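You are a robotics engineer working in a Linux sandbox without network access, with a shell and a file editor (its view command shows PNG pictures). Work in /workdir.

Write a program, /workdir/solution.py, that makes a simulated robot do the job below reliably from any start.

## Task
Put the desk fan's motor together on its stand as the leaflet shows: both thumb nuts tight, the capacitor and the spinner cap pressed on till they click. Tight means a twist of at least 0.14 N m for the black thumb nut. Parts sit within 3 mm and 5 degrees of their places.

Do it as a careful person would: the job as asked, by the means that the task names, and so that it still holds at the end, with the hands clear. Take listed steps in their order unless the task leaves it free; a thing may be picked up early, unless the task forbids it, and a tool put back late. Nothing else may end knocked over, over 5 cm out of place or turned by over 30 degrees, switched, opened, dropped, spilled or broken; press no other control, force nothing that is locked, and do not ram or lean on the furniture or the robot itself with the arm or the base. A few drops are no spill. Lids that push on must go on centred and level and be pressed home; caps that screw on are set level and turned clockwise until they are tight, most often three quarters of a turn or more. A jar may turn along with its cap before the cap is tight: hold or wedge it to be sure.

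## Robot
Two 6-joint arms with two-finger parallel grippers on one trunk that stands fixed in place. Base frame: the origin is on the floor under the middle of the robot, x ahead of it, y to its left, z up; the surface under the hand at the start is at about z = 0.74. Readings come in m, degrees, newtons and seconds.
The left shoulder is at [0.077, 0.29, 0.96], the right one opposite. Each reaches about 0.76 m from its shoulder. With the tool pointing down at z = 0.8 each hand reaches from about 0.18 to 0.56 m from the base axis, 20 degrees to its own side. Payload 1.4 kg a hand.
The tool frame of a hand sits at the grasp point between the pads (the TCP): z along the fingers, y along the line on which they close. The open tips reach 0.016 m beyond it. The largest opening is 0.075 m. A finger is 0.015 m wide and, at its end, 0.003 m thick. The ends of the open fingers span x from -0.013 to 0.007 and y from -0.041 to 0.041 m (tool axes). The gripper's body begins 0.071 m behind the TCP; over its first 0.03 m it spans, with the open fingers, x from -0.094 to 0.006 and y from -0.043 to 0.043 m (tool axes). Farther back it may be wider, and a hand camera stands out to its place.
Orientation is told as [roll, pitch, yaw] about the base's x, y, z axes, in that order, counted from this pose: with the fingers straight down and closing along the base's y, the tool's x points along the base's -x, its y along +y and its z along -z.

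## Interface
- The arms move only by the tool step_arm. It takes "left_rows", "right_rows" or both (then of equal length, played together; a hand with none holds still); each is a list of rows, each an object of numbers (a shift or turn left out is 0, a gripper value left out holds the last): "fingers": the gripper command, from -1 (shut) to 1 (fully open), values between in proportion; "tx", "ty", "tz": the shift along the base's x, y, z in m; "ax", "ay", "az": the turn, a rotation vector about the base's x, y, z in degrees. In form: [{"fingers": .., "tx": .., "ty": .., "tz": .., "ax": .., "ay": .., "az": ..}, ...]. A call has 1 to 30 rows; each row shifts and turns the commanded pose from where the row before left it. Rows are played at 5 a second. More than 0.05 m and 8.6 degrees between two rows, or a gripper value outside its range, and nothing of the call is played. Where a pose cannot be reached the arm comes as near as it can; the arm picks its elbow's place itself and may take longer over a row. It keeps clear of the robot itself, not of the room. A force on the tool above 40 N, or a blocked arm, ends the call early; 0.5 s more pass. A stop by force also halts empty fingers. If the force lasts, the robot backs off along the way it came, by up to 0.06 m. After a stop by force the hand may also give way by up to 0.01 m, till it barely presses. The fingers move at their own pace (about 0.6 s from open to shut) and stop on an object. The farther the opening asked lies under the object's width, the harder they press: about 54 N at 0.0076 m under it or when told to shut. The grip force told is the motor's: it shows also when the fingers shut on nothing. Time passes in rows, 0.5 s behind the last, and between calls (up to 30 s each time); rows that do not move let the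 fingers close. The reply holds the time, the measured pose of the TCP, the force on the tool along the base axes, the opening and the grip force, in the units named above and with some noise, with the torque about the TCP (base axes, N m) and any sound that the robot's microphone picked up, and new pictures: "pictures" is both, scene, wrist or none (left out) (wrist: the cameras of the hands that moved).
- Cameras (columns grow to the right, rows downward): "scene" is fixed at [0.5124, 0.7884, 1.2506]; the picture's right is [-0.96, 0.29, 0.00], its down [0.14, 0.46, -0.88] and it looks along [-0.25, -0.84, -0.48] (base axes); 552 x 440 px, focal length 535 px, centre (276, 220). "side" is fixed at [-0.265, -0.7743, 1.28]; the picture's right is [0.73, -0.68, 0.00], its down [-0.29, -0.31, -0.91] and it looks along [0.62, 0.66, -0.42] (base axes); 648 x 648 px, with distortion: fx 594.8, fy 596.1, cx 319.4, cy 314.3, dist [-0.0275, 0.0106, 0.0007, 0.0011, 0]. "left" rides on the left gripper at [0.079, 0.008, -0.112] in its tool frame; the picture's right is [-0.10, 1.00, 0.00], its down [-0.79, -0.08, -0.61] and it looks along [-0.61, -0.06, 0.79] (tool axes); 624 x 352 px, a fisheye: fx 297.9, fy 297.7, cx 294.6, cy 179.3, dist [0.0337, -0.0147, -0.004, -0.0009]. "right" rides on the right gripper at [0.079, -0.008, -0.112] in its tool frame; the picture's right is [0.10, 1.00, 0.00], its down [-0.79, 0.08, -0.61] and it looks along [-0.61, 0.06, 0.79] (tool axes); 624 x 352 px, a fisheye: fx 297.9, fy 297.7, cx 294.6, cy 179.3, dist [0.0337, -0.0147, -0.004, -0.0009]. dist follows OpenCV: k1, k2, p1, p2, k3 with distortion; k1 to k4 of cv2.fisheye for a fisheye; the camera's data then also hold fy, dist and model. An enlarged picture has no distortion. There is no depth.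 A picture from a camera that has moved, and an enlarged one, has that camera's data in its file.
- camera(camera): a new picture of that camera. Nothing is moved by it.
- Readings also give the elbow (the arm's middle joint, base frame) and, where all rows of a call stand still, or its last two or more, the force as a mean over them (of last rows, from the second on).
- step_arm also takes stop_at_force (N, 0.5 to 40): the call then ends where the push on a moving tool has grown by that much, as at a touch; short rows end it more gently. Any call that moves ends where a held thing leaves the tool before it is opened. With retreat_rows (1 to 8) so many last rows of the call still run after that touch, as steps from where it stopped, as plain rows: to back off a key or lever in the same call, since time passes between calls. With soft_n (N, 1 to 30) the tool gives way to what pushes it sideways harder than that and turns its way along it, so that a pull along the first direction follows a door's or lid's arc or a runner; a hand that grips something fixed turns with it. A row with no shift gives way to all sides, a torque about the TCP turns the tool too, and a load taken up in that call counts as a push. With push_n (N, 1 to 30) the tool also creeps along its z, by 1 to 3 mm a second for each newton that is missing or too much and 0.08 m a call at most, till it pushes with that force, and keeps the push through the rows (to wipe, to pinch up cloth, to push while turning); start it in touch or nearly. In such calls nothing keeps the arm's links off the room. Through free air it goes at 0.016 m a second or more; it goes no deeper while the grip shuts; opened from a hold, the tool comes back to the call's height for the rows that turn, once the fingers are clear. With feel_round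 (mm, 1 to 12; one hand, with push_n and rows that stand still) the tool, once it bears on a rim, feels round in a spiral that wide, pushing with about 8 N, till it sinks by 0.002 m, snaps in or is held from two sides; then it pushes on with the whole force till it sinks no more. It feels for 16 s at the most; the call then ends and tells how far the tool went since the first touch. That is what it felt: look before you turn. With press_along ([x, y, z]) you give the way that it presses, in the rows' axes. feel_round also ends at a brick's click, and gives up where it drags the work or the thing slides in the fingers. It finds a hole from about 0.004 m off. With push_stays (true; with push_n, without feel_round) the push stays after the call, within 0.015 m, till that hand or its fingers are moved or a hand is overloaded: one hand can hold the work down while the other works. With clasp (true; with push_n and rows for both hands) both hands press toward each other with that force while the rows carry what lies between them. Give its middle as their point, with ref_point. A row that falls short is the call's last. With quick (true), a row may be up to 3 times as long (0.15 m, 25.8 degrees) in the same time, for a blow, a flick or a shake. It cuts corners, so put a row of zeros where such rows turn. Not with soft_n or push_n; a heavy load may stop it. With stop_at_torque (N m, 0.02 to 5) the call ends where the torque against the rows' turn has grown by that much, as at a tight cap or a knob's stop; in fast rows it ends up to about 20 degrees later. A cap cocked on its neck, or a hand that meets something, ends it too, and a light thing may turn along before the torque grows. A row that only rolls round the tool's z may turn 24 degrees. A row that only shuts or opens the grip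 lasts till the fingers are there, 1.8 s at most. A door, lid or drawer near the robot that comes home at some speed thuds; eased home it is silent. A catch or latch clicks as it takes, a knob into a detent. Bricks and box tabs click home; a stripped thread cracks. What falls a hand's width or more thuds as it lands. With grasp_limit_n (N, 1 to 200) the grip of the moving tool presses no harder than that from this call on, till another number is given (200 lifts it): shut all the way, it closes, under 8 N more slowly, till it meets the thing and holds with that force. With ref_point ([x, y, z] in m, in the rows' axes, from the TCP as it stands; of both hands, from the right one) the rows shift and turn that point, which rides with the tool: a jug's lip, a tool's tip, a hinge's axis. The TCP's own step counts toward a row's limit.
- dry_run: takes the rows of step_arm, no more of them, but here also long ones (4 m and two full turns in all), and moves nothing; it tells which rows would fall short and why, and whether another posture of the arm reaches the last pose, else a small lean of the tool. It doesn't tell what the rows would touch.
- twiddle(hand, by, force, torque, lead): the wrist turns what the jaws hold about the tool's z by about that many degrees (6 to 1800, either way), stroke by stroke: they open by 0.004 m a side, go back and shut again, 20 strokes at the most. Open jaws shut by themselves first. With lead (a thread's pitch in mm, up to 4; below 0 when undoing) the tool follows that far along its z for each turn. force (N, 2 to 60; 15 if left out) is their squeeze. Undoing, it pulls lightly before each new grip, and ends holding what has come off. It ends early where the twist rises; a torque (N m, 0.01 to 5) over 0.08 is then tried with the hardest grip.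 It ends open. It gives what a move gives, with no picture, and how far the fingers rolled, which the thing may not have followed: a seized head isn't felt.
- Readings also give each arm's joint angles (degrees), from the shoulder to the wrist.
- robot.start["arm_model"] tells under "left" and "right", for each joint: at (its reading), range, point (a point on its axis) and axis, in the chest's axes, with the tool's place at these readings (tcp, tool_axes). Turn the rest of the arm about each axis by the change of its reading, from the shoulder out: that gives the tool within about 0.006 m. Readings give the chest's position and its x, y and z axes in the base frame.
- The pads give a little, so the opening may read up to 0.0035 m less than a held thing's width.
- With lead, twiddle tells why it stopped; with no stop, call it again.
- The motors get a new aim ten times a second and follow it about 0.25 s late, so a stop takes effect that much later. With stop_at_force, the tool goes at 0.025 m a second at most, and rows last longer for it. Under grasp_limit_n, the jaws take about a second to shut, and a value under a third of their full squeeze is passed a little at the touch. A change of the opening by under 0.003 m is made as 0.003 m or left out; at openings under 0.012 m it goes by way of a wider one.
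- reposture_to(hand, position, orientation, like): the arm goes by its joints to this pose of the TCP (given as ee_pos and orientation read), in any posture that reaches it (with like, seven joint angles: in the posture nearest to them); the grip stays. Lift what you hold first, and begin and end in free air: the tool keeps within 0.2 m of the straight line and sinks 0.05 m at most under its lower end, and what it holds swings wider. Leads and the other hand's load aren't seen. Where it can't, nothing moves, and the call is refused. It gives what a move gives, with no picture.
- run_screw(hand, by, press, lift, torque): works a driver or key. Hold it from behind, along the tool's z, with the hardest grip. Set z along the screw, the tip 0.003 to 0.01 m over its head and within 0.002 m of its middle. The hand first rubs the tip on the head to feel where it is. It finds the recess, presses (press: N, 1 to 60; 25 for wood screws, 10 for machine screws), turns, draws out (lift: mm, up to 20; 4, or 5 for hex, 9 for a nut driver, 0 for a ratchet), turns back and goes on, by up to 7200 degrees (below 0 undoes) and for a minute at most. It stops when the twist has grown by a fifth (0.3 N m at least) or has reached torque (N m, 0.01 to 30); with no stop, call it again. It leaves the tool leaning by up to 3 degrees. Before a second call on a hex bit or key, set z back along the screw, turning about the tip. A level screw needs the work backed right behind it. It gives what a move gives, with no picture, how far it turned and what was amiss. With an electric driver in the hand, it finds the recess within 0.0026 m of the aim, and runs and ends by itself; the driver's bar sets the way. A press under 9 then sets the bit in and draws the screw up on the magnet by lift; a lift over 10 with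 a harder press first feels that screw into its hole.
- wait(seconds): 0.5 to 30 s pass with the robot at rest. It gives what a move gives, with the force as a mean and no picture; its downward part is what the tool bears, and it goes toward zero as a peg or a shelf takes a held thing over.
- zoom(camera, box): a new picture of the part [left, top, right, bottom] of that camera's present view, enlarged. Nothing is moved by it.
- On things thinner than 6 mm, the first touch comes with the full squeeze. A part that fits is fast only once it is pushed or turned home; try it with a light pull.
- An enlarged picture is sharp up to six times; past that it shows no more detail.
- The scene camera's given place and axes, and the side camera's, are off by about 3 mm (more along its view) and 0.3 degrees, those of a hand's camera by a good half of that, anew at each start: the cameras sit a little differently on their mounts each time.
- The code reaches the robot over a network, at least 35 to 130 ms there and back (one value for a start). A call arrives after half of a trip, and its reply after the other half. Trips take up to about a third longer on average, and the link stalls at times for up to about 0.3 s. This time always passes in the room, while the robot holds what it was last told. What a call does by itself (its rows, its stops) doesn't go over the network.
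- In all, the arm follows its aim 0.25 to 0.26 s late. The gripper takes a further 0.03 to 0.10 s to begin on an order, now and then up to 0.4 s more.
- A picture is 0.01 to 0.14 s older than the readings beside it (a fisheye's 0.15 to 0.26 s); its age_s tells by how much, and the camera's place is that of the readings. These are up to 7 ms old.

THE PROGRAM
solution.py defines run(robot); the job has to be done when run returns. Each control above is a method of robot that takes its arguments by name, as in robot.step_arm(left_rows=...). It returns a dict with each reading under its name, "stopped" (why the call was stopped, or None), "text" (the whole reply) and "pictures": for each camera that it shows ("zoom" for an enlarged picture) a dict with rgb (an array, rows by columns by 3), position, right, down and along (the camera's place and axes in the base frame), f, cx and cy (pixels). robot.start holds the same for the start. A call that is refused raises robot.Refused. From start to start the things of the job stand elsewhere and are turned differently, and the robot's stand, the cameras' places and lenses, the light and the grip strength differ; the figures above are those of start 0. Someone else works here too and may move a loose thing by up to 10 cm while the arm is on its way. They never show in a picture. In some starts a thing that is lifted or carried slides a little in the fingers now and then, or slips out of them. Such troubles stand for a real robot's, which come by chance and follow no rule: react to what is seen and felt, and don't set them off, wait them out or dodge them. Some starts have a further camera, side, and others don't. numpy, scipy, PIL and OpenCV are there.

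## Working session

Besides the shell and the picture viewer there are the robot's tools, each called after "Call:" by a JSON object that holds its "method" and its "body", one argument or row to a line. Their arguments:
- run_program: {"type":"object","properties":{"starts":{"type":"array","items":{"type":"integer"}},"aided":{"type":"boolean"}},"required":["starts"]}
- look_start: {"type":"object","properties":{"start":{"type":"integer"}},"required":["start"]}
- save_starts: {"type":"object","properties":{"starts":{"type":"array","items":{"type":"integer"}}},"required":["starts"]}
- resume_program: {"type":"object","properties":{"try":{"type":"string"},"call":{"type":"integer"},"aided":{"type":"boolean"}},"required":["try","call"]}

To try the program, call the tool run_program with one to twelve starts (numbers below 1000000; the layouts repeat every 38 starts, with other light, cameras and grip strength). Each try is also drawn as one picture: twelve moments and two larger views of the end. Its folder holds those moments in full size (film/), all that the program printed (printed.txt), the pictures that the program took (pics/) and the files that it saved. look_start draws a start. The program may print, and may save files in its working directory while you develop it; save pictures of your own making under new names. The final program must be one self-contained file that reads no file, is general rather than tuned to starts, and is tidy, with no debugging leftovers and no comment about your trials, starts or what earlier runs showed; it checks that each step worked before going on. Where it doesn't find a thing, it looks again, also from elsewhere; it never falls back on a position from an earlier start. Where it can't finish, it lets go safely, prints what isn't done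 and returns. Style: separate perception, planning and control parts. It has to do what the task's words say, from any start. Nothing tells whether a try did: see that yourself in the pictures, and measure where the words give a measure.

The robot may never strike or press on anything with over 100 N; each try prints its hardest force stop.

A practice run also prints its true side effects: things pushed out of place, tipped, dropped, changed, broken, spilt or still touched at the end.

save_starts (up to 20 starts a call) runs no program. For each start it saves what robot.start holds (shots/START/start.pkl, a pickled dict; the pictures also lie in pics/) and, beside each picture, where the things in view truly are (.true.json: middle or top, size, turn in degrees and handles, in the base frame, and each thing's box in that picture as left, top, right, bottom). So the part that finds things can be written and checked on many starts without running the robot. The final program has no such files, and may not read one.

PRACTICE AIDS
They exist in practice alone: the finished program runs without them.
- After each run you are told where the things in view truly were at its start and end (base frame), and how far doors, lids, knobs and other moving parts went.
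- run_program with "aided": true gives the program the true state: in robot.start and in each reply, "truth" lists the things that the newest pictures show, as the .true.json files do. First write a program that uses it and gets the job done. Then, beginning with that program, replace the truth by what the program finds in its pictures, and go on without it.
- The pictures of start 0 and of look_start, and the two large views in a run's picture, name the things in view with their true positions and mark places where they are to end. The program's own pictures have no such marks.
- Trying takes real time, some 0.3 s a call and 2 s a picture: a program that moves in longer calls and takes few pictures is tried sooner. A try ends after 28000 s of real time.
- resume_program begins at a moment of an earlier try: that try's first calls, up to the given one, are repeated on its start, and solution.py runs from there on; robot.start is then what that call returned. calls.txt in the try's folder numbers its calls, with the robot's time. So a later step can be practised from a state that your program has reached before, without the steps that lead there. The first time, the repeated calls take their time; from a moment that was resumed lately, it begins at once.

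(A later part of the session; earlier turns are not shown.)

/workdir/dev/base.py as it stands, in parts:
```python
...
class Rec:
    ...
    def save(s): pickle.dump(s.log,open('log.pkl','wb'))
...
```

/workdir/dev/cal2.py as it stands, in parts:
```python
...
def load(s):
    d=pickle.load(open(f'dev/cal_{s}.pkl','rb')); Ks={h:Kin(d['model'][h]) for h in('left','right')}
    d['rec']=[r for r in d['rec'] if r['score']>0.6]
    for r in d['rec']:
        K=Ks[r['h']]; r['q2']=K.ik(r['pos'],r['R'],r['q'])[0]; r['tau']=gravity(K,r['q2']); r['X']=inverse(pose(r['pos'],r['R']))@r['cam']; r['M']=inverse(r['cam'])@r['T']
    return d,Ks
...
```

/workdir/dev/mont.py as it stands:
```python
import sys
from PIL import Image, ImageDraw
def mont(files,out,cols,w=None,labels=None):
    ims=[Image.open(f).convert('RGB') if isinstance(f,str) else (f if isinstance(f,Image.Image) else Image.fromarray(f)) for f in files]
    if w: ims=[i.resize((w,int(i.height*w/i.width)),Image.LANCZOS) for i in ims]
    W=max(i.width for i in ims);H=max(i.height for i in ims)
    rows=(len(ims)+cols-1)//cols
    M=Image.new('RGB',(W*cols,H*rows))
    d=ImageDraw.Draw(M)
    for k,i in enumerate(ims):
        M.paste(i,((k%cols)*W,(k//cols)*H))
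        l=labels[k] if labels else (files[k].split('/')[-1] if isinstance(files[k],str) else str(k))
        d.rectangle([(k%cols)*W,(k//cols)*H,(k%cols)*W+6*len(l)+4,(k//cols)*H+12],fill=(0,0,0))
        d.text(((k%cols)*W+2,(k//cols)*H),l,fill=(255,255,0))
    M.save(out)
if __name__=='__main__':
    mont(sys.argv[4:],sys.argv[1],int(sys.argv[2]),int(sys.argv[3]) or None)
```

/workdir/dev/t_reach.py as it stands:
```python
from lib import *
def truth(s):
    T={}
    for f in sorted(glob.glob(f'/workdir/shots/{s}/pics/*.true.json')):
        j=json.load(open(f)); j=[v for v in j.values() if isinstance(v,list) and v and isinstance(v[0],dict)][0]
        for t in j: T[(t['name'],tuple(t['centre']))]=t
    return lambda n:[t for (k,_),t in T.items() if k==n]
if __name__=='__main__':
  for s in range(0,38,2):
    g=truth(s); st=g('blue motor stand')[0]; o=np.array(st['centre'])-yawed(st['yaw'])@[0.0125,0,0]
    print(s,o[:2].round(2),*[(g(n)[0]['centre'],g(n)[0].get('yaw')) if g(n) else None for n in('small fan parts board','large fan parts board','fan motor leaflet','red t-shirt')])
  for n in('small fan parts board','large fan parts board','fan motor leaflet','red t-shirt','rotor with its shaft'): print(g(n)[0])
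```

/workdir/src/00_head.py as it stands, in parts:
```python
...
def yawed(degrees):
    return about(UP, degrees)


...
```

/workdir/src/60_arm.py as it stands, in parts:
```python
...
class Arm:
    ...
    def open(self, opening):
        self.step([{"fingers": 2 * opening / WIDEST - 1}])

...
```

View /workdir/v/a.png

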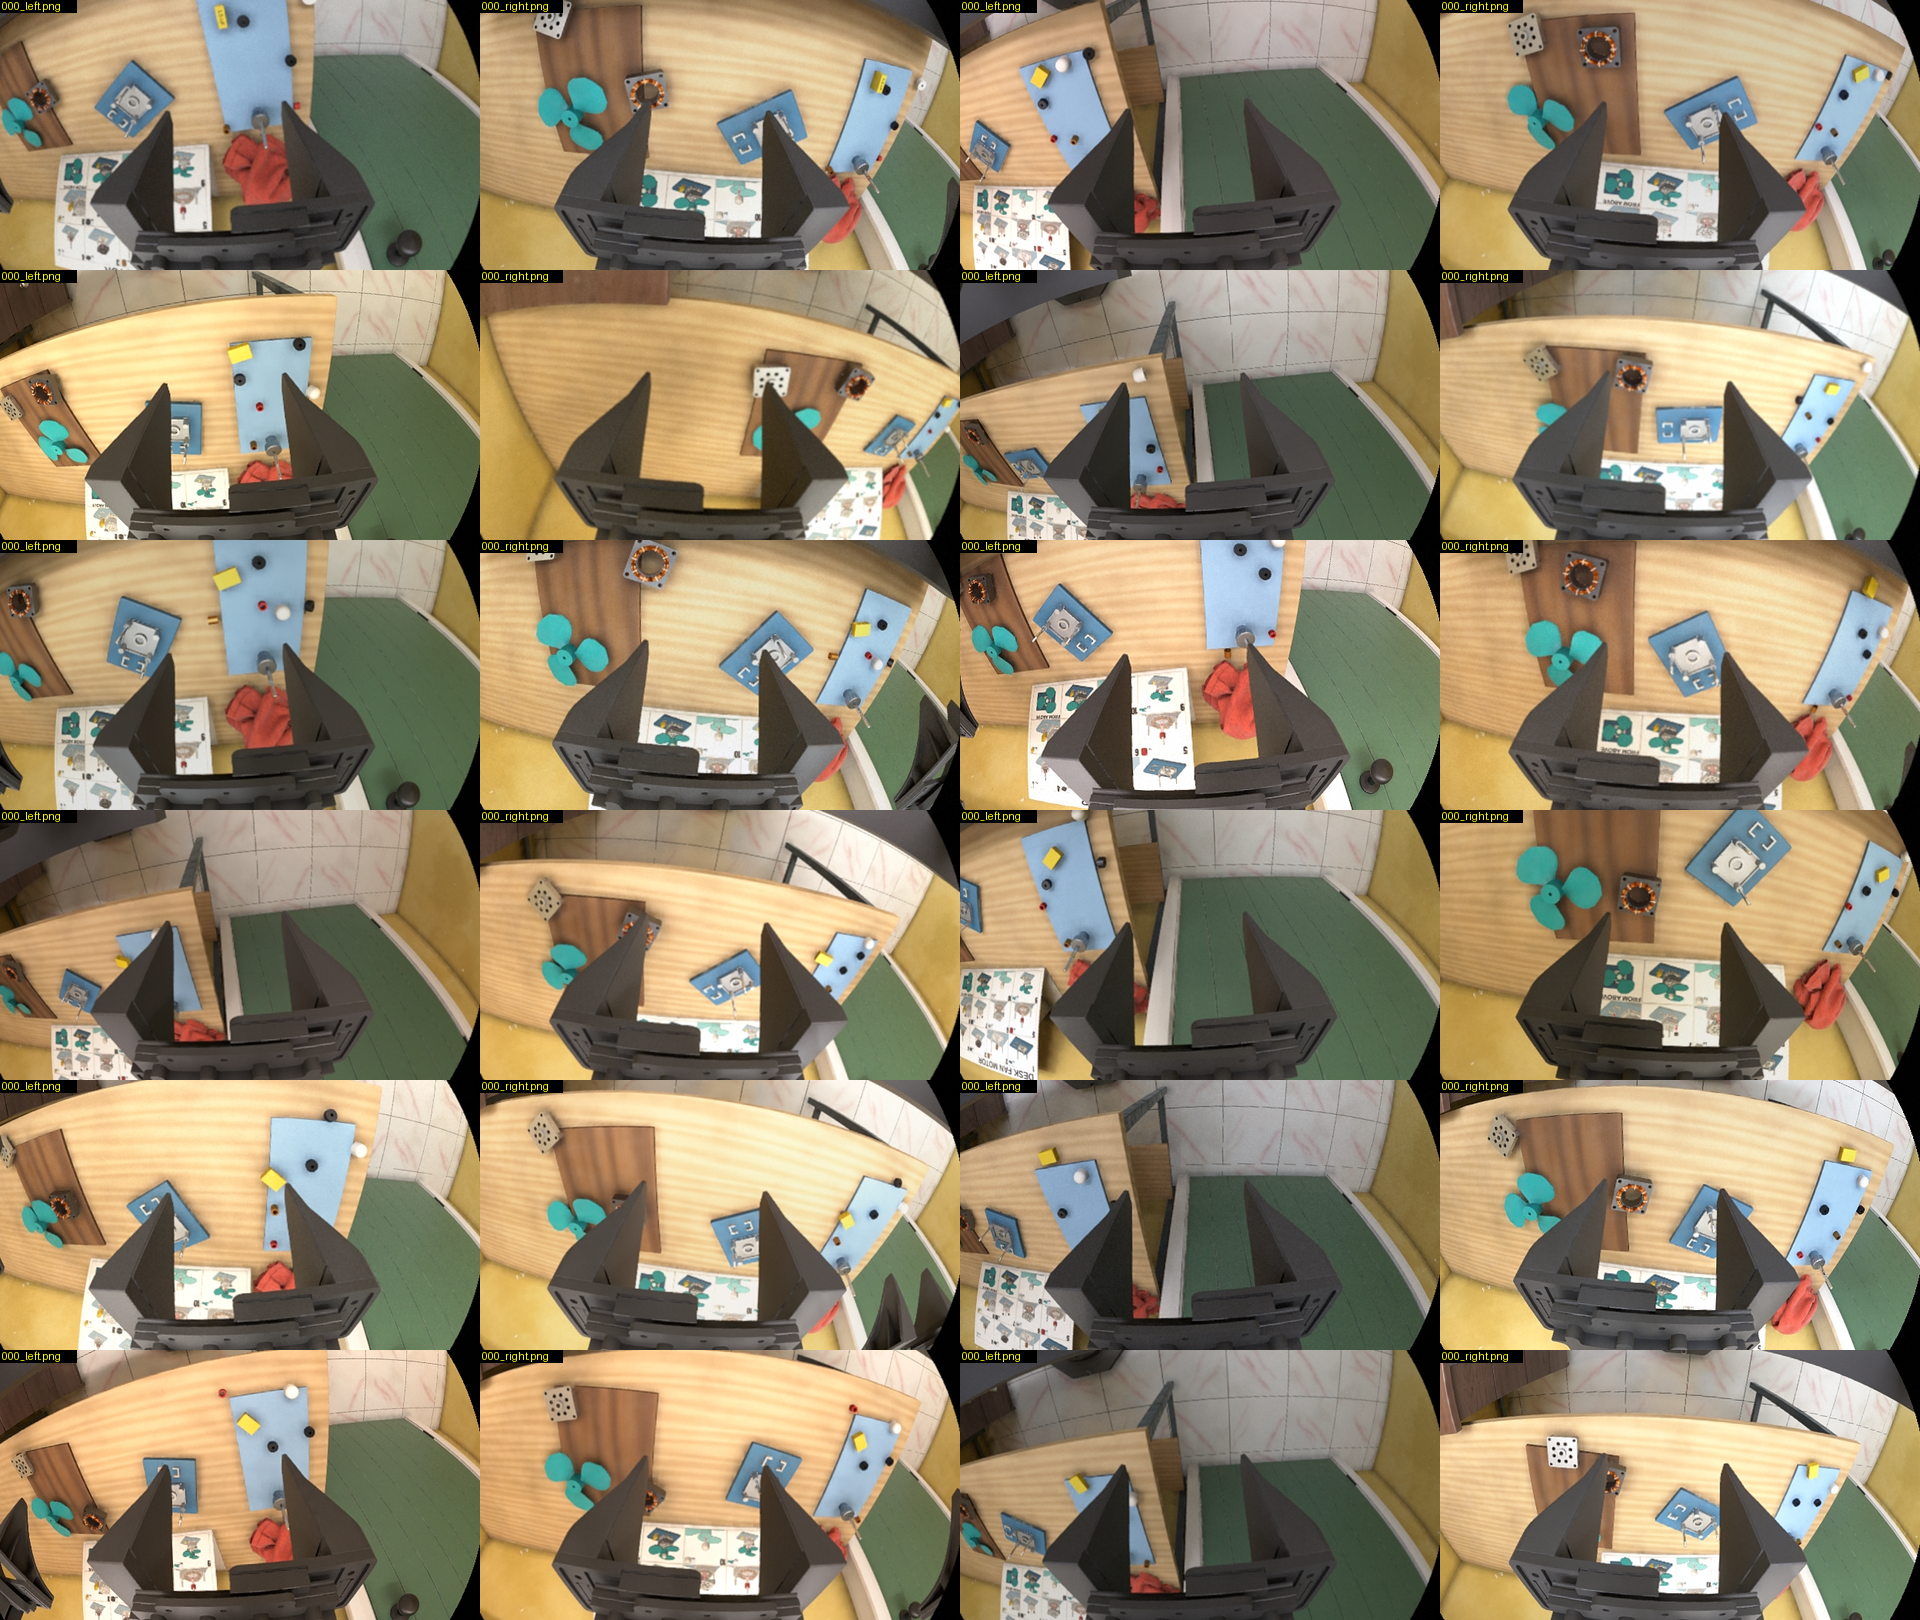

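```bash
cd /workdir; for f in x4 x5 x6 x7; do echo "--- $f"; cat dev/$f.py; done; cat dev/lib.py dev/t_plan.py
```

```text
--- x4
@guarded
def run(robot):
    job = begin(robot); w, e, P = job.world, job.eyes, job.planner; L, R = job.arms
    old = [h.mount for h in w.hands]; cal = Eyes.calibrate
    def calibrate(self, hand):
        cal(self, hand); hand.mount = hand.told_mount; p = self.wide(hand); p.blockers = []
        fit = fit_edges([p], hand_shape(hand.gap), hand.pose, 5 * MM, (hand.pose, np.linalg.inv(doubt_of(2 * MM, 0.15)))); hand.mount = inverse(fit.pose) @ p.pose; return fit
    Eyes.calibrate = calibrate
    aided_survey(job); rec = []; rng = np.random.default_rng(1)
    def keep(p): return dict(rgb=p.rgb, pose=e.aligned(p).pose, focal=p.focal, centre=p.centre, tool=p.hand.pose, gap=p.hand.gap)
    for th in w.parts:
        if th.kind.tumbles and truths(th.kind)[0]['tilt'] > 2 and th.kind is not NUT: continue
        arm = job.arms[int(th.centre[1] < 0)]; h = arm.hand; job.use(arm); c = th.centre; out = heading(c - h.base); board = w.boards[job.arms.index(arm)]
        for dist, yaw, lean in ((0.11, 0, 10), (0.05, 50, 5), (0.04, -50, 15)):
            T = backed_off(pose(c + UP * th.shape.radius * (th.kind is ROTOR), tool_rotation(out + yaw, lean)), dist)
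            if not np.isfinite(P.strain(h, T)) or gaps(T[None], bare_hand(h.gap), P.obstacles(), 0.02)[0] < 0.01: continue
            try: arm.travel(T)
            except Blocked: continue
            p = e.wide(h); e.measure(h, board, p); e.measure(h, w.stand, p)
            p = e.zoom(h, [c], th.shape.radius + 6 * MM); f = e.identify(p, th, c, 8 * MM)[0]
            rec.append(dict(kind=th.kind.name, fit=f.pose, score=f.score, pic=keep(p), truth=min(truths(th.kind), key=lambda t: np.linalg.norm(t['centre'] - c))))
            say('REC', th.kind.name, f.pose[:3, 3] * 1000, tilt_of(f.pose), rec[-1]['truth']['centre'], rec[-1]['truth']['foot_top_z'])
    pickle.dump(rec, open('rec.pkl', 'wb'))
    for arm in job.arms:
        h = arm.hand; job.use(arm); board = w.boards[job.arms.index(arm)]
        spots = [carry(board.pose, (x, y, 0.008)) for x in np.arange(-.08, .01, .01) for y in np.arange(-.04, .05, .01)]
        spots = [pose(c + UP * 0.03, tool_rotation(0)) for c in spots]; room = gaps(np.array(spots), bare_hand(0.01), P.obstacles(board), 0.05); T = spots[int(np.argmax(room))]
        arm.travel(raised(T, 0.02), 0.02); arm.open(0.0); p = e.wide(h); e.measure(h, board, p); e.measure(h, w.stand, p); arm.glide(raised(T, -0.006))
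        for k in range(7):
            arm.step([{'tz': -0.003}, {}, {}]); say('TOUCH', carry(h.pose, (0.001, 0, 0.016)) * 1000)
        arm.step([{'tz': 0.021}]); arm.glide(raised(T, 0.03))
        for g in (0.02, 0.04, 0.075):
            arm.open(g); e.zoom(h, carry(h.pose, [(0.007, s * (g / 2 + .005), z) for s in (1, -1) for z in (0.016, 0)]), 8 * MM)
--- x5
@guarded
def run(robot):
    job = begin(robot); w, e, P = job.world, job.eyes, job.planner; L, R = job.arms; out = []; rng = np.random.default_rng(0)
    aided_survey(job); h = L.hand; board = w.boards[0]
    def rec(tag):
        r = L.step([{}] * 4); out.append((tag, h.q, L.aim.copy(), np.r_[r['left_force'], r['left_moment']]))
    spots = [carry(board.pose, (x, y, 0.008)) for x in np.arange(-.08, .01, .01) for y in np.arange(-.04, .05, .01)]
    spots = [pose(c + UP * 0.03, tool_rotation(0)) for c in spots]; room = gaps(np.array(spots), bare_hand(0.01), P.obstacles(board), 0.05); T = spots[int(np.argmax(room))]
    L.travel(raised(T, 0.06), 0.02); L.open(0.0); rec('free')
    for k in range(14):
        L.play([h.q + rng.normal(size=6) * np.radians([2, 1, 1, 2, 3, 4])]); rec('free')
    L.glide(T); L.glide(raised(T, -0.014)); q = h.q
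    def aim(a): rows = L._rows(np.linspace(L.aim, a, 5)[1:]); L.aim = a; L.step(rows)
    Tq, pts, axes = h.chain.frames(q); tip = carry(Tq, (0, 0, 0.016)); J = np.cross(axes, tip - pts)
    K = np.array([80, 80, 80, 40, 10, 10.])
    for F in ((0, 0, -4), (0, 0, -8), (0, 0, -14), (3, 0, -14), (-3, 0, -14), (0, 3, -14), (0, -3, -14), (0, 0, -22), (0, 0, -28), (0, 0, -10), (0, 0, 0)):
        aim(q + J @ np.array(F) / K); rec(F); say('want', F, 'moved', (carry(h.chain.forward(h.q), (0, 0, .016)) - tip) * 1000, np.degrees(h.q - q))
    L.glide(raised(T, 0.03)); pickle.dump(out, open('out.pkl', 'wb'))
--- x6
exec(open('/workdir/dev/ins.py').read())
@guarded
def run(robot):
    job = begin(robot, '/workdir/runs/014_start31/ck_over_bush.pkl'); w, e, P = job.world, job.eyes, job.planner; L, R = job.arms
    rng = np.random.default_rng(0)
    arm = L; h = arm.hand; th = w.of_kind(BUSH)[0]; seat = BUSH.seats[0]
    alike = pose(rotation=yawed(heading(offset(job, th, seat)[:3, 0])))
    if th.pose[2, 2] < 0: alike = alike @ BUSH.flip
    goal = lambda z: raised(w.stand.pose @ seat @ pose((-.0006, .0002, 0)) @ alike, z) @ inverse(th.local)
    m = 4.7 * MM
    for k in range(20):
        a = rng.uniform(0, 6.3); off = np.array([np.cos(a), np.sin(a), 0]) * 1.6 * MM
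        g = lambda z: shifted(goal(z), off)
        arm.glide(g(m + 3 * MM)); arm.settle(g(m + 3 * MM), 1.2 * MM, th.local[:3, 3], 2)
        arm.glide(g(m - 1 * MM), push=1.0); tell(job, th, seat, 'PECK %d' % k)
        z = offset(job, th, seat)[2, 3]
        if z > m - 1.5 * MM:
            if k % 4 == 3:
                r = arm.step([{}] * 5, push_n=4, feel_round=4, press_along=[0, 0, -1]); tell(job, th, seat, '   FEEL'); arm.lose_aim()
                if not r['stopped']: arm.glide(raised(h.pose, 25 * MM))
            else:
                n = np.arange(27); rad = (0.7 + (3.0, 3.0, 4.5)[k % 4] * n / 26) * MM; push = (1.0, 2.0, 2.0)[k % 4]
                ps = [shifted(g(z - 0.5 * MM), rr * np.array([np.cos(i * 0.8), np.sin(i * 0.8), 0])) for i, rr in zip(n, rad)]
                arm.play(arm.postures(ps + [g(z - 1 * MM)]), push=push); tell(job, th, seat, '   STIR %d' % (k % 4))
        arm.glide(raised(h.pose, 10 * MM))
--- x7
@guarded
def run(robot):
    job = begin(robot); h = job.world.hands[0]; T0 = h.chain.forward(h.q); out = []
    def rows_of(poses):
        return [dict(zip(("tx", "ty", "tz", "ax", "ay", "az"), np.r_[t[:3], np.degrees(t[3:])].tolist())) for t in map(twist_between, poses, poses[1:])]
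    for az, z, yaw, lean in itertools.product((-60, -25, 10), (0.77, 0.83, 0.89, 0.95), (0, 45, -45, 90, -90), (0, -25, 25)):
        d = yawed(az)[:, 0]
        poses = [pose(np.r_[h.base[:2], z] + d * r, tool_rotation(az + yaw, lean)) for r in np.arange(0.36, 0.085, -0.01)]
        poses = [T for T in poses if h.chain.slack(h.chain.solve(T)) > 1]
        if not poses: continue
        rep = job.robot._r.dry_run(left_rows=rows_of([T0] + poses))
        out.append((az, z, yaw, lean, poses, rep['text']))
        if len(out) < 6: say(rep['text'], rep.keys())
    pickle.dump(out, open('out.pkl', 'wb'))
import glob,json,os,sys,pickle
import numpy as np, cv2
from PIL import Image
np.set_printoptions(precision=4,suppress=True,linewidth=200)
for f in sorted(glob.glob('/workdir/src/*.py')): exec(compile(open(f).read(),f,'exec'),globals())
sys.path.insert(0,'/workdir/dev')
from mont import mont
def loadpic(f):
    f=f.replace('.png','')
    d=json.load(open(f+'.json')); d['rgb']=np.array(Image.open(f+'.png').convert('RGB')); p=Picture(d); p.name=f; return p
def draw(pic,items,k=1,crop=None):
    im=cv2.resize(pic.rgb,None,fx=k,fy=k,interpolation=cv2.INTER_CUBIC); allp=[]
    for shape,T,*oth in items:
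        o=Outline(pic,shape,T,oth[0] if oth else (),most=5000)
        if len(o.index)==0: continue
        s=o.support(); allp.append(o.pixels)
        for u,q in zip(o.pixels,s):
            cv2.circle(im,tuple(int(x) for x in ((u+0.5)*k-0.5)*16),10,(0,255,0) if q>0.4 else (255,0,255),-1,cv2.LINE_AA,4)
    if crop and allp:
        a=np.vstack(allp)*k; c=(a.min(0)+a.max(0))/2; w=int((a.max(0)-a.min(0)).max()/2+crop)
        im=cv2.getRectSubPix(im,(2*w,2*w),tuple(float(x) for x in c.round()+0.5))
    return im
from lib import *
from t_reach import truth
import time
NAMES={STAND:'blue motor stand',SMALL_BOARD:'small fan parts board',LARGE_BOARD:'large fan parts board',BUSH:'bronze bush',STATOR:'wound stator',ROTOR:'rotor with its shaft',COLLAR:'red fibre collar',SHELL:'front motor shell',NUT:'black thumb nut',CAPACITOR:'yellow run capacitor',BLADE:'teal fan blade',CAP:'white spinner cap'}
def setup(s):
    st=pickle.load(open(f'/workdir/shots/{s}/start.pkl','rb')); w=World(st); g=truth(s)
    for kind,n in NAMES.items():
        for th,t in zip(w.of_kind(kind),g(n)):
            R=yawed(t.get('yaw',0)+(90 if 'board' in n else 0)); c=np.array(t['centre'])
            T=pose(c-R@kind.shape.centre,R)
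            if 'board' in n or kind is STAND: T[2,3]=TABLE
            w.place(th,ROOM,T,doubt_of(.001,1))
    return w
if __name__=='__main__':
    print({k.name:len(k.shape.probes) for k in NAMES},len(hand_shape(.02).probes),len(hand_shape(.02).hull),{k.name:len(k.shape.hull) for k in NAMES})
    w=setup(0); P=Planner(w)
    for th in w.parts:
        h=w.hands[int(th.centre[1]<0)]; t=time.time(); seat=th.kind.seats[0]
        r=P.picks(h,th,lambda load,width:P.seating(h,th,seat,load,width))
        print(th.kind.name,round(time.time()-t,2),r and (round(r.cost,2),steepness(r.pose).round(),r.opening,(inverse(r.pose)@th.pose)[:3,3]*1000))
        if r:
            t=time.time(); ro=P.route(h,h.model.solve(backed_off(r.pose,APPROACH)),r.opening); print('   route',ro and (len(ro[0]),ro[1].min()),round(time.time()-t,2))
```

```bash
cd /workdir; cat > /tmp/t.py <<'E'
import sys; sys.path.insert(0,'/workdir/dev')
from t_reach import *
names={}
rows=[]
for s in range(38):
    g=truth(s); b=g('small fan parts board')[0]; B=g('large fan parts board')[0]; l=g('fan motor leaflet'); sh=g('red t-shirt'); r=g('rotor with its shaft')[0]
    c=np.array(b['centre']); R=yawed(b['yaw']+90)
    rel=lambda t:(np.array(t['centre'])-c)@R
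    rows.append(np.r_[b['yaw'],rel(B)[:2],B['yaw']-b['yaw'],rel(l[0])[:2],l[0]['yaw']-b['yaw'],rel(sh[0])[:2] if sh else [np.nan]*2,rel(r)[:2]])
    for f in glob.glob(f'/workdir/shots/{s}/pics/*.true.json'):
        j=json.load(open(f)); j=[v for v in j.values() if isinstance(v,list) and v and isinstance(v[0],dict)][0]
        for t in j: names.setdefault(t['name'],[]).append(t['centre'])
np.set_printoptions(precision=3,suppress=True,linewidth=200)
rows=np.array(rows); print(np.nanmin(rows,0)); print(np.nanmax(rows,0))
for n,v in names.items(): print(n,len(v),np.min(v,0),np.max(v,0))
print(l[0]); print(sh[0]); print(b)
E
python3 /tmp/t.py | cut -c1-420
```

```text
Traceback (most recent call last):
  File "/tmp/t.py", line 9, in <module>
    rows.append(np.r_[b['yaw'],rel(B)[:2],B['yaw']-b['yaw'],rel(l[0])[:2],l[0]['yaw']-b['yaw'],rel(sh[0])[:2] if sh else [np.nan]*2,rel(r)[:2]])
                                                                ~^^^
IndexError: list index out of range
```

```bash
cd /workdir; sed -i 's/^    c=np.array(b/    if not l: continue\n    c=np.array(b/' /tmp/t.py; python3 /tmp/t.py | cut -c1-420; for r in 020 021 022 023; do ls -d runs/${r}_*; done; f=$(ls -d runs/022_* | head -1); awk '/^def guarded/{p=1} p' $f/solution.py | tail -n +7 | head -50
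```

```text
[-94.     -0.052  -0.579  -8.      0.238  -0.373  -5.      0.26    0.      0.095  -0.001]
[-87.      0.046  -0.536   3.      0.294  -0.313   5.      0.281   0.034   0.095   0.001]
blue motor stand 52 [ 0.33  -0.154  0.783] [0.479 0.109 0.783]
bronze bush 52 [0.36  0.14  0.747] [0.559 0.339 0.756]
wound stator 52 [ 0.249 -0.338  0.761] [ 0.406 -0.098  0.765]
rotor with its shaft 52 [0.455 0.175 0.804] [0.51  0.329 0.804]
red fibre collar 52 [0.352 0.114 0.746] [0.521 0.408 0.753]
front motor shell 52 [ 0.2   -0.445  0.755] [ 0.295 -0.286  0.758]
teal fan blade 52 [ 0.401 -0.483  0.759] [ 0.472 -0.194  0.761]
black thumb nut 104 [0.207 0.141 0.746] [0.373 0.408 0.754]
yellow run capacitor 52 [0.205 0.168 0.751] [0.334 0.296 0.76 ]
white spinner cap 52 [0.187 0.236 0.75 ] [0.405 0.425 0.758]
small fan parts board 52 [0.36  0.175 0.752] [0.415 0.33  0.752]
large fan parts board 52 [ 0.352 -0.393  0.744] [ 0.42  -0.22   0.744]
fan motor leaflet 52 [ 0.622 -0.187  0.873] [0.699 0.004 0.873]
red t-shirt 32 [0.641 0.239 0.772] [0.691 0.339 0.772]
steel test chassis 16 [0.53  0.1   1.391] [0.58  0.2   1.391]
runs/020_start31
runs/021_start31
runs/022_start31
runs/023_start31
exec(open('/workdir/dev/ins.py').read())
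@guarded
def run(robot):
    job = begin(robot, '/workdir/runs/021_start31/ck_nut_on.pkl'); w, e, P = job.world, job.eyes, job.planner; L, R = job.arms
    h = L.hand; nut = h.load; seat = min(NUT.seats, key=lambda T: np.linalg.norm((w.stand.pose @ T)[:2, 3] - h.base[:2]))
    L.relax(); job.let_go(L, w.stand, 0.028); L.glide(raised(h.pose, 0.07))
    def at(a, z): R_ = tool_rotation(a); return pose(carry(w.stand.pose @ seat, (0, 0, z + 0.008)) - R_ @ (0.001, 0, 0.010), R_)
    arc = np.arange(-58, -150, -11.25); L.travel(at(arc[0], 0.04)); e.measure(h, w.stand); e.measure(h, nut); z = 0.005
    L.glide(at(arc[0], z)); L.settle(at(arc[0], z), 0.001); snapshot(job, 'nut_ready')
    for k in range(34):
        L.shut(15); L.play(L.postures([at(a, z) for a in arc[1:]]), push=0.7, quick=True)
        t = min(truths(NUT), key=lambda t: np.linalg.norm(np.array(t['centre']) - nut.centre))
        say('STROKE', k, t['yaw'], t['foot_top_z'], 'stand', truths(STAND)[0]['yaw'], 'off', twist_between(at(arc[-1], z), h.pose) * SC, 'lag', np.degrees(L.aim - h.q), 'gap', h.gap)
        z = t['foot_top_z'][0] - 0.811
        L.open(0.028); L.play(L.postures([at(a, z) for a in arc[-2::-1]]), quick=True)
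        say('BACK', twist_between(at(arc[0], z), h.pose) * SC)
        if k % 4 == 0: e.measure(h, nut); say('NUT', nut.local[:3, 3] * 1000)Traceback (most recent call last):
  File "/tmp/t.py", line 17, in <module>
    print(l[0]); print(sh[0]); print(b)
          ~^^^
IndexError: list index out of range
```

```bash
cd /workdir; python3 - <<'E'
import sys; sys.path.insert(0,'/workdir/dev')
from t_reach import *
g=truth(0)
for n in ('fan motor leaflet','red t-shirt','small fan parts board'): print(g(n)[0])
E
grep -E "STROKE|BACK|NUT" runs/022_start31/dev.txt | cut -c1-190 | sed -n '1,9p;52,66p'; sed -n 14,22p runs/022_start31/dev.txt | cut -c1-200; awk '/^def guarded/{p=1} p' runs/023_start31/solution.py | tail -n +8 | head -30
```

```text
{'name': 'fan motor leaflet', 'centre': [0.651, -0.118, 0.873], 'size': [0.42, 0.193, 0.265], 'yaw': -91.0, 'tilt': 0, 'foot_top_z': [0.74, 1.005], 'box': [322, 181, 554, 384]}
{'name': 'red t-shirt', 'centre': [0.641, 0.239, 0.772], 'corners': [[0.523, 0.192, 0.748], [0.597, 0.14, 0.742], [0.741, 0.31, 0.743], [0.692, 0.34, 0.744]], 'top_z': 0.851, 'own_corners': [[0.637, 0.318, 0.741], [0.645, 0.246, 0.741], [0.543, 0.19, 0.741], [0.718, 0.294, 0.741]], 'lies_open': 0.2, 'neck': [0.619, 0.155, 0.745], 'box': [277, 237, 337, 301]}
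{'name': 'small fan parts board', 'centre': [0.36, 0.225, 0.752], 'size': [0.14, 0.27, 0.024], 'yaw': -90.0, 'tilt': 0, 'foot_top_z': [0.74, 0.764], 'box': [162, 298, 282, 339]}
[230 420] STROKE 0 -36.0 [0.816, 0.829] stand -47.0 off [ 1.98 -1.33 -0.27 -0.29 -0.18 -0.07] lag [-0.11 -0.66  0.8   0.04  0.15 -0.09] gap 0.0178
[232 423] BACK [-0.29 -1.12 -0.46 -0.18  0.04  0.07]
[233 423] NUT [-26.   -25.51  76.68]
[235 427] STROKE 1 -125.0 [0.815, 0.828] stand -47.0 off [ 0.74 -1.62 -1.73 -0.24  0.21  0.01] lag [-0.17 -0.9   0.91 -0.15  0.37 -0.21] gap 0.0178
[237 431] BACK [-0.17  0.51 -0.34 -0.1   0.22  0.06]
[239 434] STROKE 2 145.0 [0.815, 0.828] stand -47.0 off [ 1.24 -0.99 -0.95 -0.51 -0.08 -0.18] lag [-0.05 -0.46  0.33  0.39  0.37  0.09] gap 0.0179
[241 438] BACK [-0.07  0.29 -0.11 -0.17  0.18 -0.34]
[243 442] STROKE 3 55.0 [0.815, 0.828] stand -47.0 off [ 1.52 -1.22 -0.26 -0.25 -0.15  0.02] lag [-0.14 -0.63  0.75  0.02  0.13 -0.22] gap 0.0179
[245 445] BACK [ 0.91 -0.42 -0.18 -0.15 -0.05 -0.14]
[326 585] BACK [ 0.92 -0.25 -0.24 -0.24 -0.19 -0.2 ]
[328 589] STROKE 23 55.0 [0.811, 0.824] stand -47.0 off [ 2.7  -2.01  0.09 -0.77 -0.76  0.08] lag [-0.11 -0.18  0.04  1.11  0.11 -0.3 ] gap 0.0179
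[330 592] BACK [-1.49 -1.26 -0.43 -0.11  0.13 -0.2 ]
[332 596] STROKE 24 14.0 [0.811, 0.824] stand -47.0 off [ 2.19 -2.49  0.17 -0.84 -0.68  0.49] lag [-0.21 -0.22  0.16  1.03  0.22 -0.79] gap 0.0179
[334 599] BACK [-0.71 -1.77 -0.01 -0.15 -0.01 -0.1 ]
[335 599] NUT [-25.12 -25.78  74.56]
[337 604] STROKE 25 9.0 [0.811, 0.824] stand -47.0 off [ 1.79 -2.94  0.06 -0.84 -0.41  0.16] lag [-0.22 -0.34  0.38  0.71  0.4  -0.45] gap 0.0179
[339 607] BACK [-0.93 -1.75 -0.05 -0.15 -0.09 -0.33]
[341 611] STROKE 26 7.0 [0.811, 0.824] stand -47.0 off [ 1.83 -2.78  0.07 -1.15 -0.84  0.07] lag [-0.22  0.12 -0.45  1.61  0.35 -0.37] gap 0.0178
[343 614] BACK [-0.27 -3.53 -0.06 -0.66 -0.05 -0.14]
[345 618] STROKE 27 5.0 [0.811, 0.824] stand -47.0 off [ 2.08 -2.66 -0.02 -1.09 -0.92 -0.04] lag [-0.22  0.12 -0.5   1.66  0.25 -0.25] gap 0.0179
[347 622] BACK [-0.14 -2.14 -0.01 -0.41 -0.25 -0.13]
[349 625] STROKE 28 -4.0 [0.811, 0.824] stand -47.0 off [ 8.16  1.33 -0.1  -0.55 -2.12  0.39] lag [ 0.25  0.   -0.6   2.42 -0.95 -0.19] gap 0.0186
[351 629] BACK [-0.93 -1.92 -0.11 -0.33  0.16 -0.03]
[352 629] NUT [-25.01 -25.78  74.34]
[230 420]    step l 9 {'quick': True} [402.5  53.3 830.1] F [1.8, -3.3, 0.8] M [0.04, 0.05, 0.0] g 17.8  
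[230 420] STROKE 0 -36.0 [0.816, 0.829] stand -47.0 off [ 1.98 -1.33 -0.27 -0.29 -0.18 -0.07] lag [-0.11 -0.66  0.8   0.04  0.15 -0.09] gap 0.0178
[231 420]    step l 1  [401.2  54.4 830.1] F [0.4, -0.5, -1.2] M [-0.05, -0.03, -0.01] g 27.8  
[232 423]    step l 9 {'quick': True} [401.1  51.2 833.2] F [-3.3, 2.6, -0.4] M [0.03, 0.01, -0.01] g 27.8  
[232 423] BACK [-0.29 -1.12 -0.46 -0.18  0.04  0.07]
[233 423] match thumb nut score 0.76 share 1.00 inn [ 0.83 -1.2  -2.06 -0.27  0.1   1.85] sd [0.5  0.57 0.8  0.47 0.48 1.5 ] t 0.3
[233 423] NUT [-26.   -25.51  76.68]
[234 425]    step l 1 {'grasp_limit_n': 15} [402.   51.5 832.1] F [1.4, -1.9, 1.5] M [0.02, -0.01, 0.01] g 17.8  
[235 427]    step l 9 {'quick': True} [401.6  52.8 828.7] F [2.5, -2.7, 0.3] M [-0.02, -0.08, 0.02] g 17.8  
@guarded
def run(robot):
    now = dict(robot.start)
    job = begin(robot, '/workdir/runs/022_start31/ck_nut_ready.pkl'); w, e, P = job.world, job.eyes, job.planner; L, R = job.arms
    h = L.hand; nut = min(w.of_kind(NUT), key=lambda t: t.centre[1]); seat = min(NUT.seats, key=lambda T: np.linalg.norm((w.stand.pose @ T)[:2, 3] - h.base[:2]))
    Dev.n = 334; L.step([{}]); L.lose_aim(); w.place(nut, w.stand, w.stand.pose @ seat, doubt_of(0.0005, 0.5))
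    def at(a, z): R_ = tool_rotation(a); return pose(carry(w.stand.pose @ seat, (0, 0, z + 0.009)) - R_ @ (0.001, 0, 0.010), R_)
    L.glide(at(-70, 0.02)); e.measure(h, w.stand); e.measure(h, nut); L.glide(at(-70, 0.0)); L.settle(at(-70, 0.0), 0.001); snapshot(job, 'seated')
    def report(tag, a, r):
        t = min(truths(NUT), key=lambda t: np.linalg.norm(np.array(t['centre']) - nut.centre))
        say('STROKE', tag, a, t['yaw'], 'stand', truths(STAND)[0]['yaw'], 'off', twist_between(at(a, 0), h.pose) * SC, 'lag', np.degrees(L.aim - h.q), 'Mz', r['left_moment'][2], r['left_grasp_force'], 'crack' in L.text)
    for force in (30, 200, 200, 200):
        L.shut(force); report(force, -70, L.step([{}] * 3))
        for a in (-72, -74, -77, -80, -85, -90, -100, -110, -120):
            L.glide(at(a, 0), push=0.0); report(force, a, L.step([{}] * 2))
        L.relax(); L.open(0.028); L.glide(at(-70, 0)); L.settle(at(-70, 0.0), 0.001)
```

```bash
cd /workdir; cat > dev/c1.py <<'E'
from lib import *
import colorsys
want=['bronze bush','red fibre collar','black thumb nut','yellow run capacitor','white spinner cap','wound stator','front motor shell','rotor with its shaft']
tiles={n:[] for n in want}
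for s in range(38):
    for cam in ('left','right'):
        f=f'/workdir/shots/{s}/pics/000_{cam}'
        im=np.array(Image.open(f+'.png').convert('RGB')); j=json.load(open(f+'.true.json')); j=[v for v in j.values() if isinstance(v,list) and v and isinstance(v[0],dict)][0]
        for t in j:
            if t['name'] in want:
                l,tp,r,b=t['box']; c=((l+r)/2,(tp+b)/2); w=max(r-l,b-tp)
                if (cam=='left')!=(t['centre'][1]>0.1): continue
                w=int(w*1.6)+4
                tiles[t['name']].append(cv2.resize(cv2.getRectSubPix(im,(w,w),c),(72,72),interpolation=cv2.INTER_CUBIC))
rows=[np.hstack((v+[np.zeros((72,72,3),np.uint8)]*30)[:26]) for v in tiles.values()]
Image.fromarray(np.vstack(rows)).save('/workdir/v/a.png')
E
python3 dev/c1.py
```

```text
Traceback (most recent call last):
  File "/workdir/dev/c1.py", line 11, in <module>
    l,tp,r,b=t['box']; c=((l+r)/2,(tp+b)/2); w=max(r-l,b-tp)
             ~^^^^^^^
KeyError: 'box'
```

View /workdir/v/a.png

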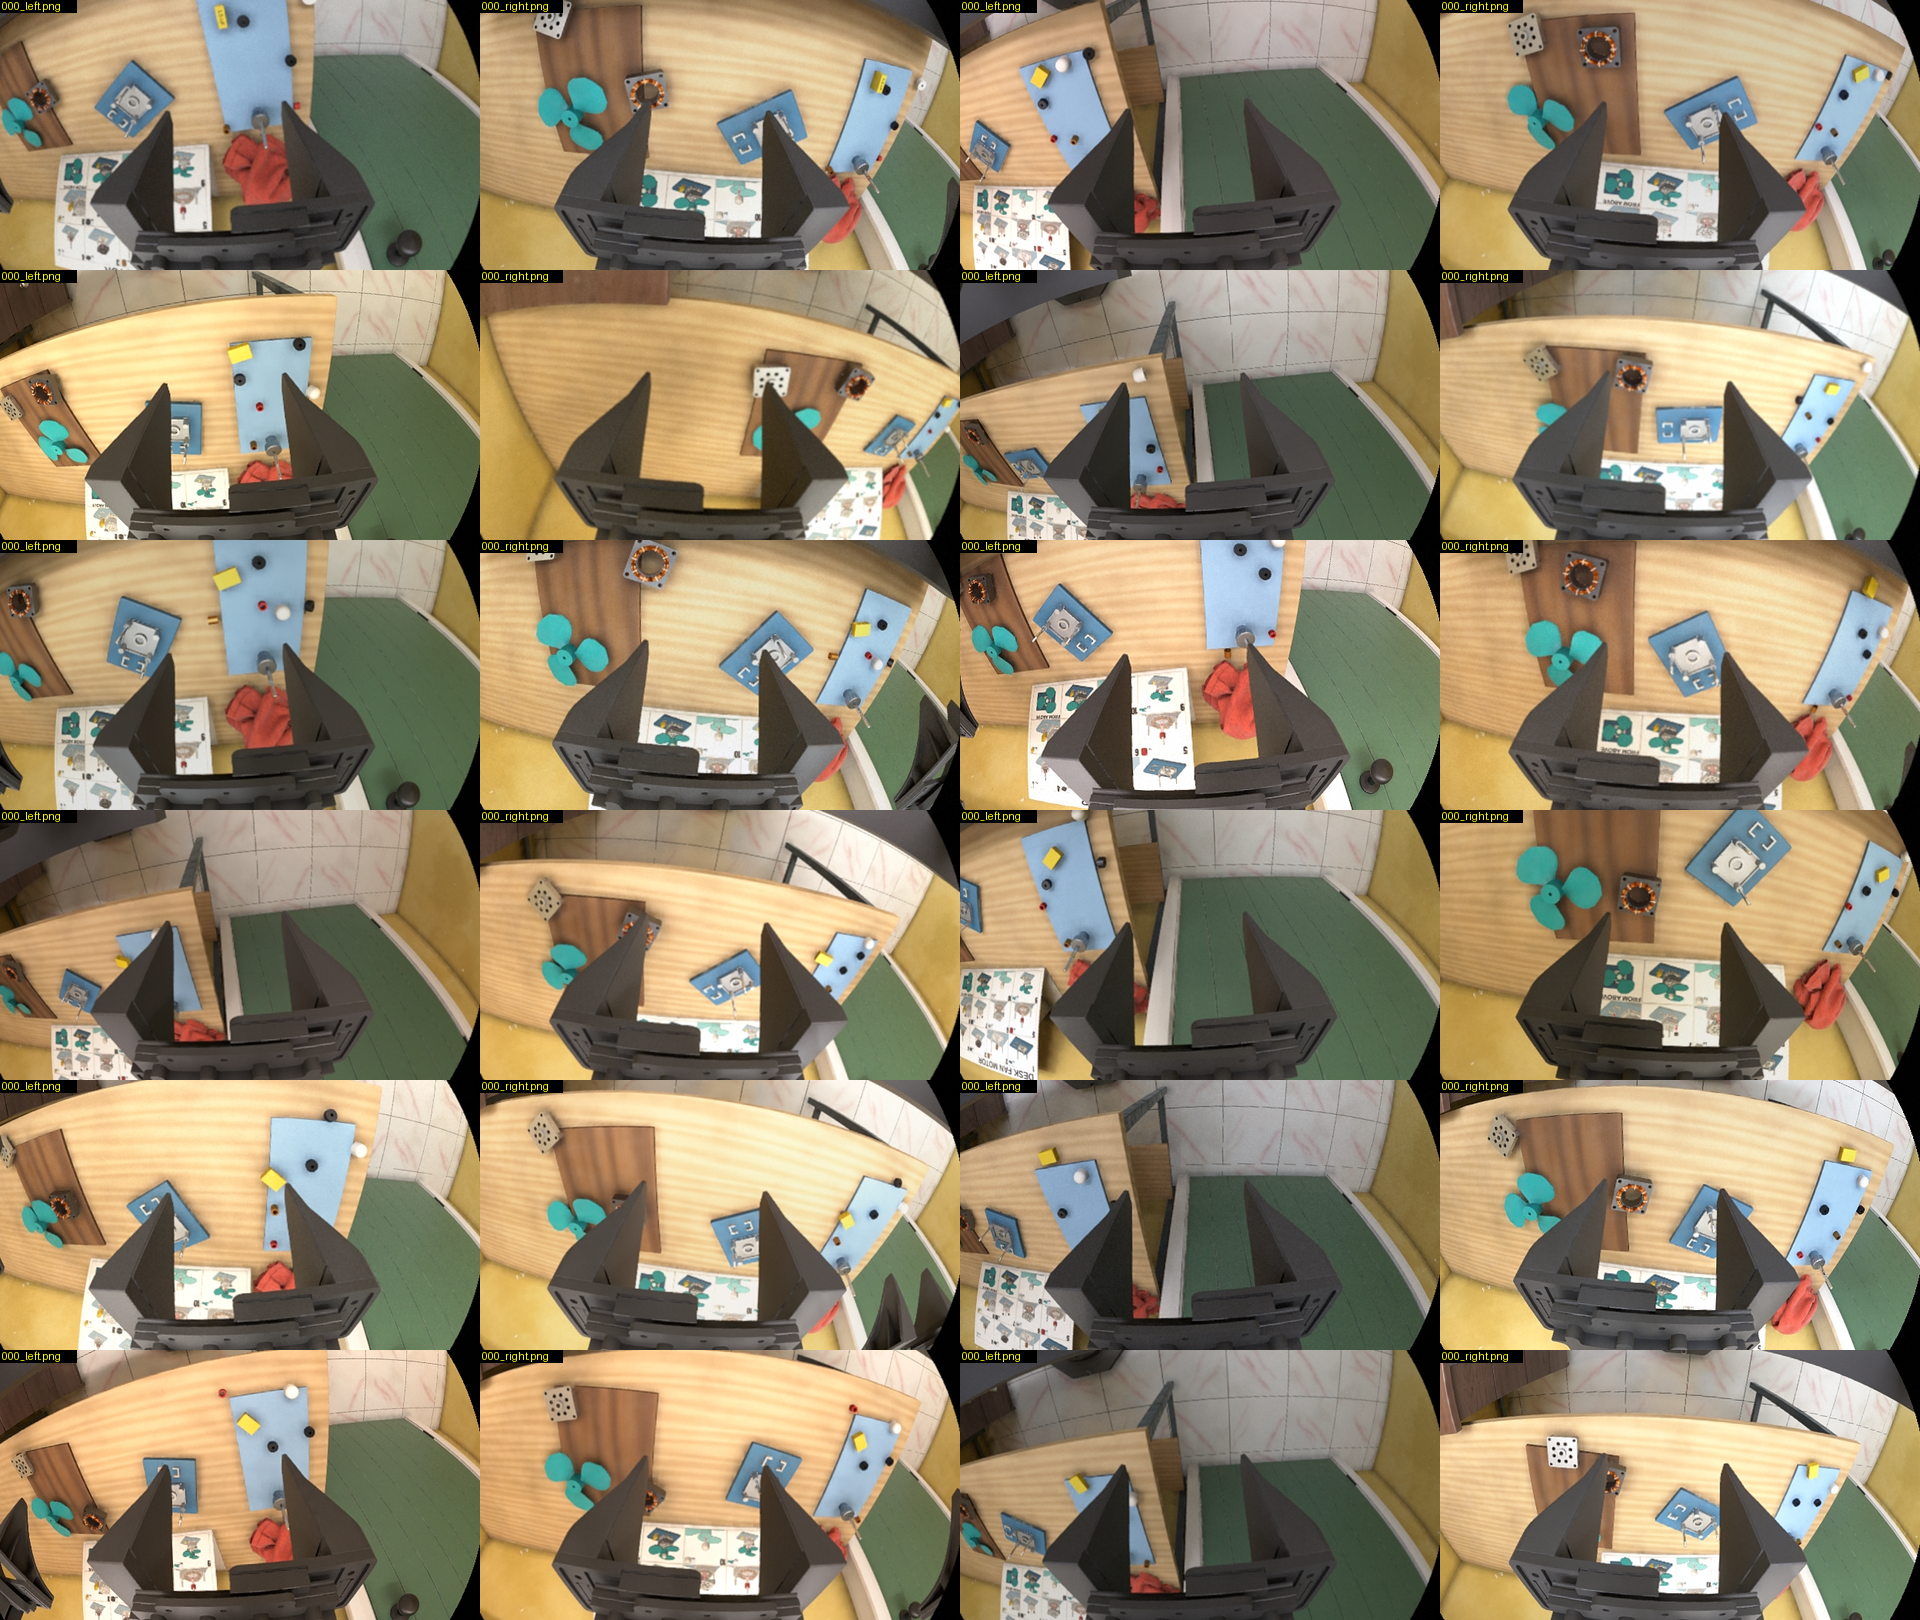

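```bash
cd /workdir; cat dev/x2.py | cut -c1-260; grep -l "DRAG\|drag" runs/*/dev.txt | head; python3 dev/t_plan.py 2>&1 | cut -c1-200
```

```text
@guarded
def run(robot):
    job = begin(robot, '/workdir/runs/008_start0/ck_moved.pkl'); w, e, P = job.world, job.eyes, job.planner; L, R = job.arms
    out = []
    def go(tag, rows):
        r = L.step(rows); out.append((tag, rows, L.hand.q, r['left_ee_pos'], r['left_orientation'], r['left_joint angles'], r['time_s']))
    for k in range(3): go('zero', [{}])
    for k in range(8): go('tiny', [{'tz': 1e-6}])
    for k in range(16): go('az+', [{'az': 0.06}])
    for k in range(16): go('z-', [{'tz': -0.0004}])
    for k in range(14): go('x+', [{'tx': 0.0004}])
    for k in range(14): go('x-', [{'tx': -0.0004}] )
    for k in range(8): go('x-4', [{'tx': -0.0001}] * 4)
    for k in range(8): go('y', [{'ty': 0.005 * (-1) ** k}])
    for k in range(8): go('y5', [{'ty': 0.001 * (-1) ** k}] * 5)
    pickle.dump(out, open('out.pkl', 'wb'))
{'stand': 1499, 'small board': 208, 'large board': 240, 'bush': 112, 'stator': 876, 'rotor': 512, 'collar': 96, 'shell': 716, 'thumb nut': 144, 'capacitor': 92, 'fan blade': 645, 'spinner cap': 273} 9
bush 6.8 (np.float64(1.36), np.float64(5.0), np.float64(0.026000000000000002), array([ 2.133 ,  0.    , 25.4505]))
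   route (18, np.float64(0.02294664816387877)) 0.11
stator 0.46 (np.float64(0.19), np.float64(5.0), np.float64(0.074), array([ 0.3028,  0.    , 17.9696]))
   route (19, np.float64(0.010521917634304441)) 0.02
rotor 0.51 (np.float64(0.13), np.float64(5.0), np.float64(0.02), array([ 5.8807, -0.    , 65.7869]))
   route (50, np.float64(0.0075168189581278876)) 1.28
collar 0.62 (np.float64(2.05), np.float64(0.0), np.float64(0.026000000000000002), array([ 1. ,  0. , 17.5]))
   route (18, np.float64(0.020399996920857387)) 0.05
shell 0.37 (np.float64(3.75), np.float64(20.0), np.float64(0.074), array([-2.7622,  0.    , 20.3366]))
   route (22, np.float64(0.01499809088651572)) 0.02
thumb nut 0.5 (np.float64(1.5), np.float64(5.0), np.float64(0.032), array([ 1.6972,  0.    , 17.9696]))
   route (19, np.float64(0.017253417346420954)) 0.02
thumb nut 0.32 (np.float64(1.56), np.float64(0.0), np.float64(0.032), array([ 1.,  0., 18.]))
   route (18, np.float64(0.018900009714756652)) 0.02
capacitor 0.72 (np.float64(0.65), np.float64(5.0), np.float64(0.026000000000000002), array([-0.3945,  0.    , 25.9391]))
   route (17, np.float64(0.015436094422691456)) 0.02
fan blade 2.35 (np.float64(1.74), np.float64(5.0), np.float64(0.048), array([ 2.7867,  0.    , 32.922 ]))
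   route (18, np.float64(0.020077507154276662)) 0.03
spinner cap 1.17 (np.float64(1.53), np.float64(15.0), np.float64(0.036000000000000004), array([-1.3294,  0.    , 18.6933]))
   route (25, np.float64(0.013330929484887167)) 0.04
```

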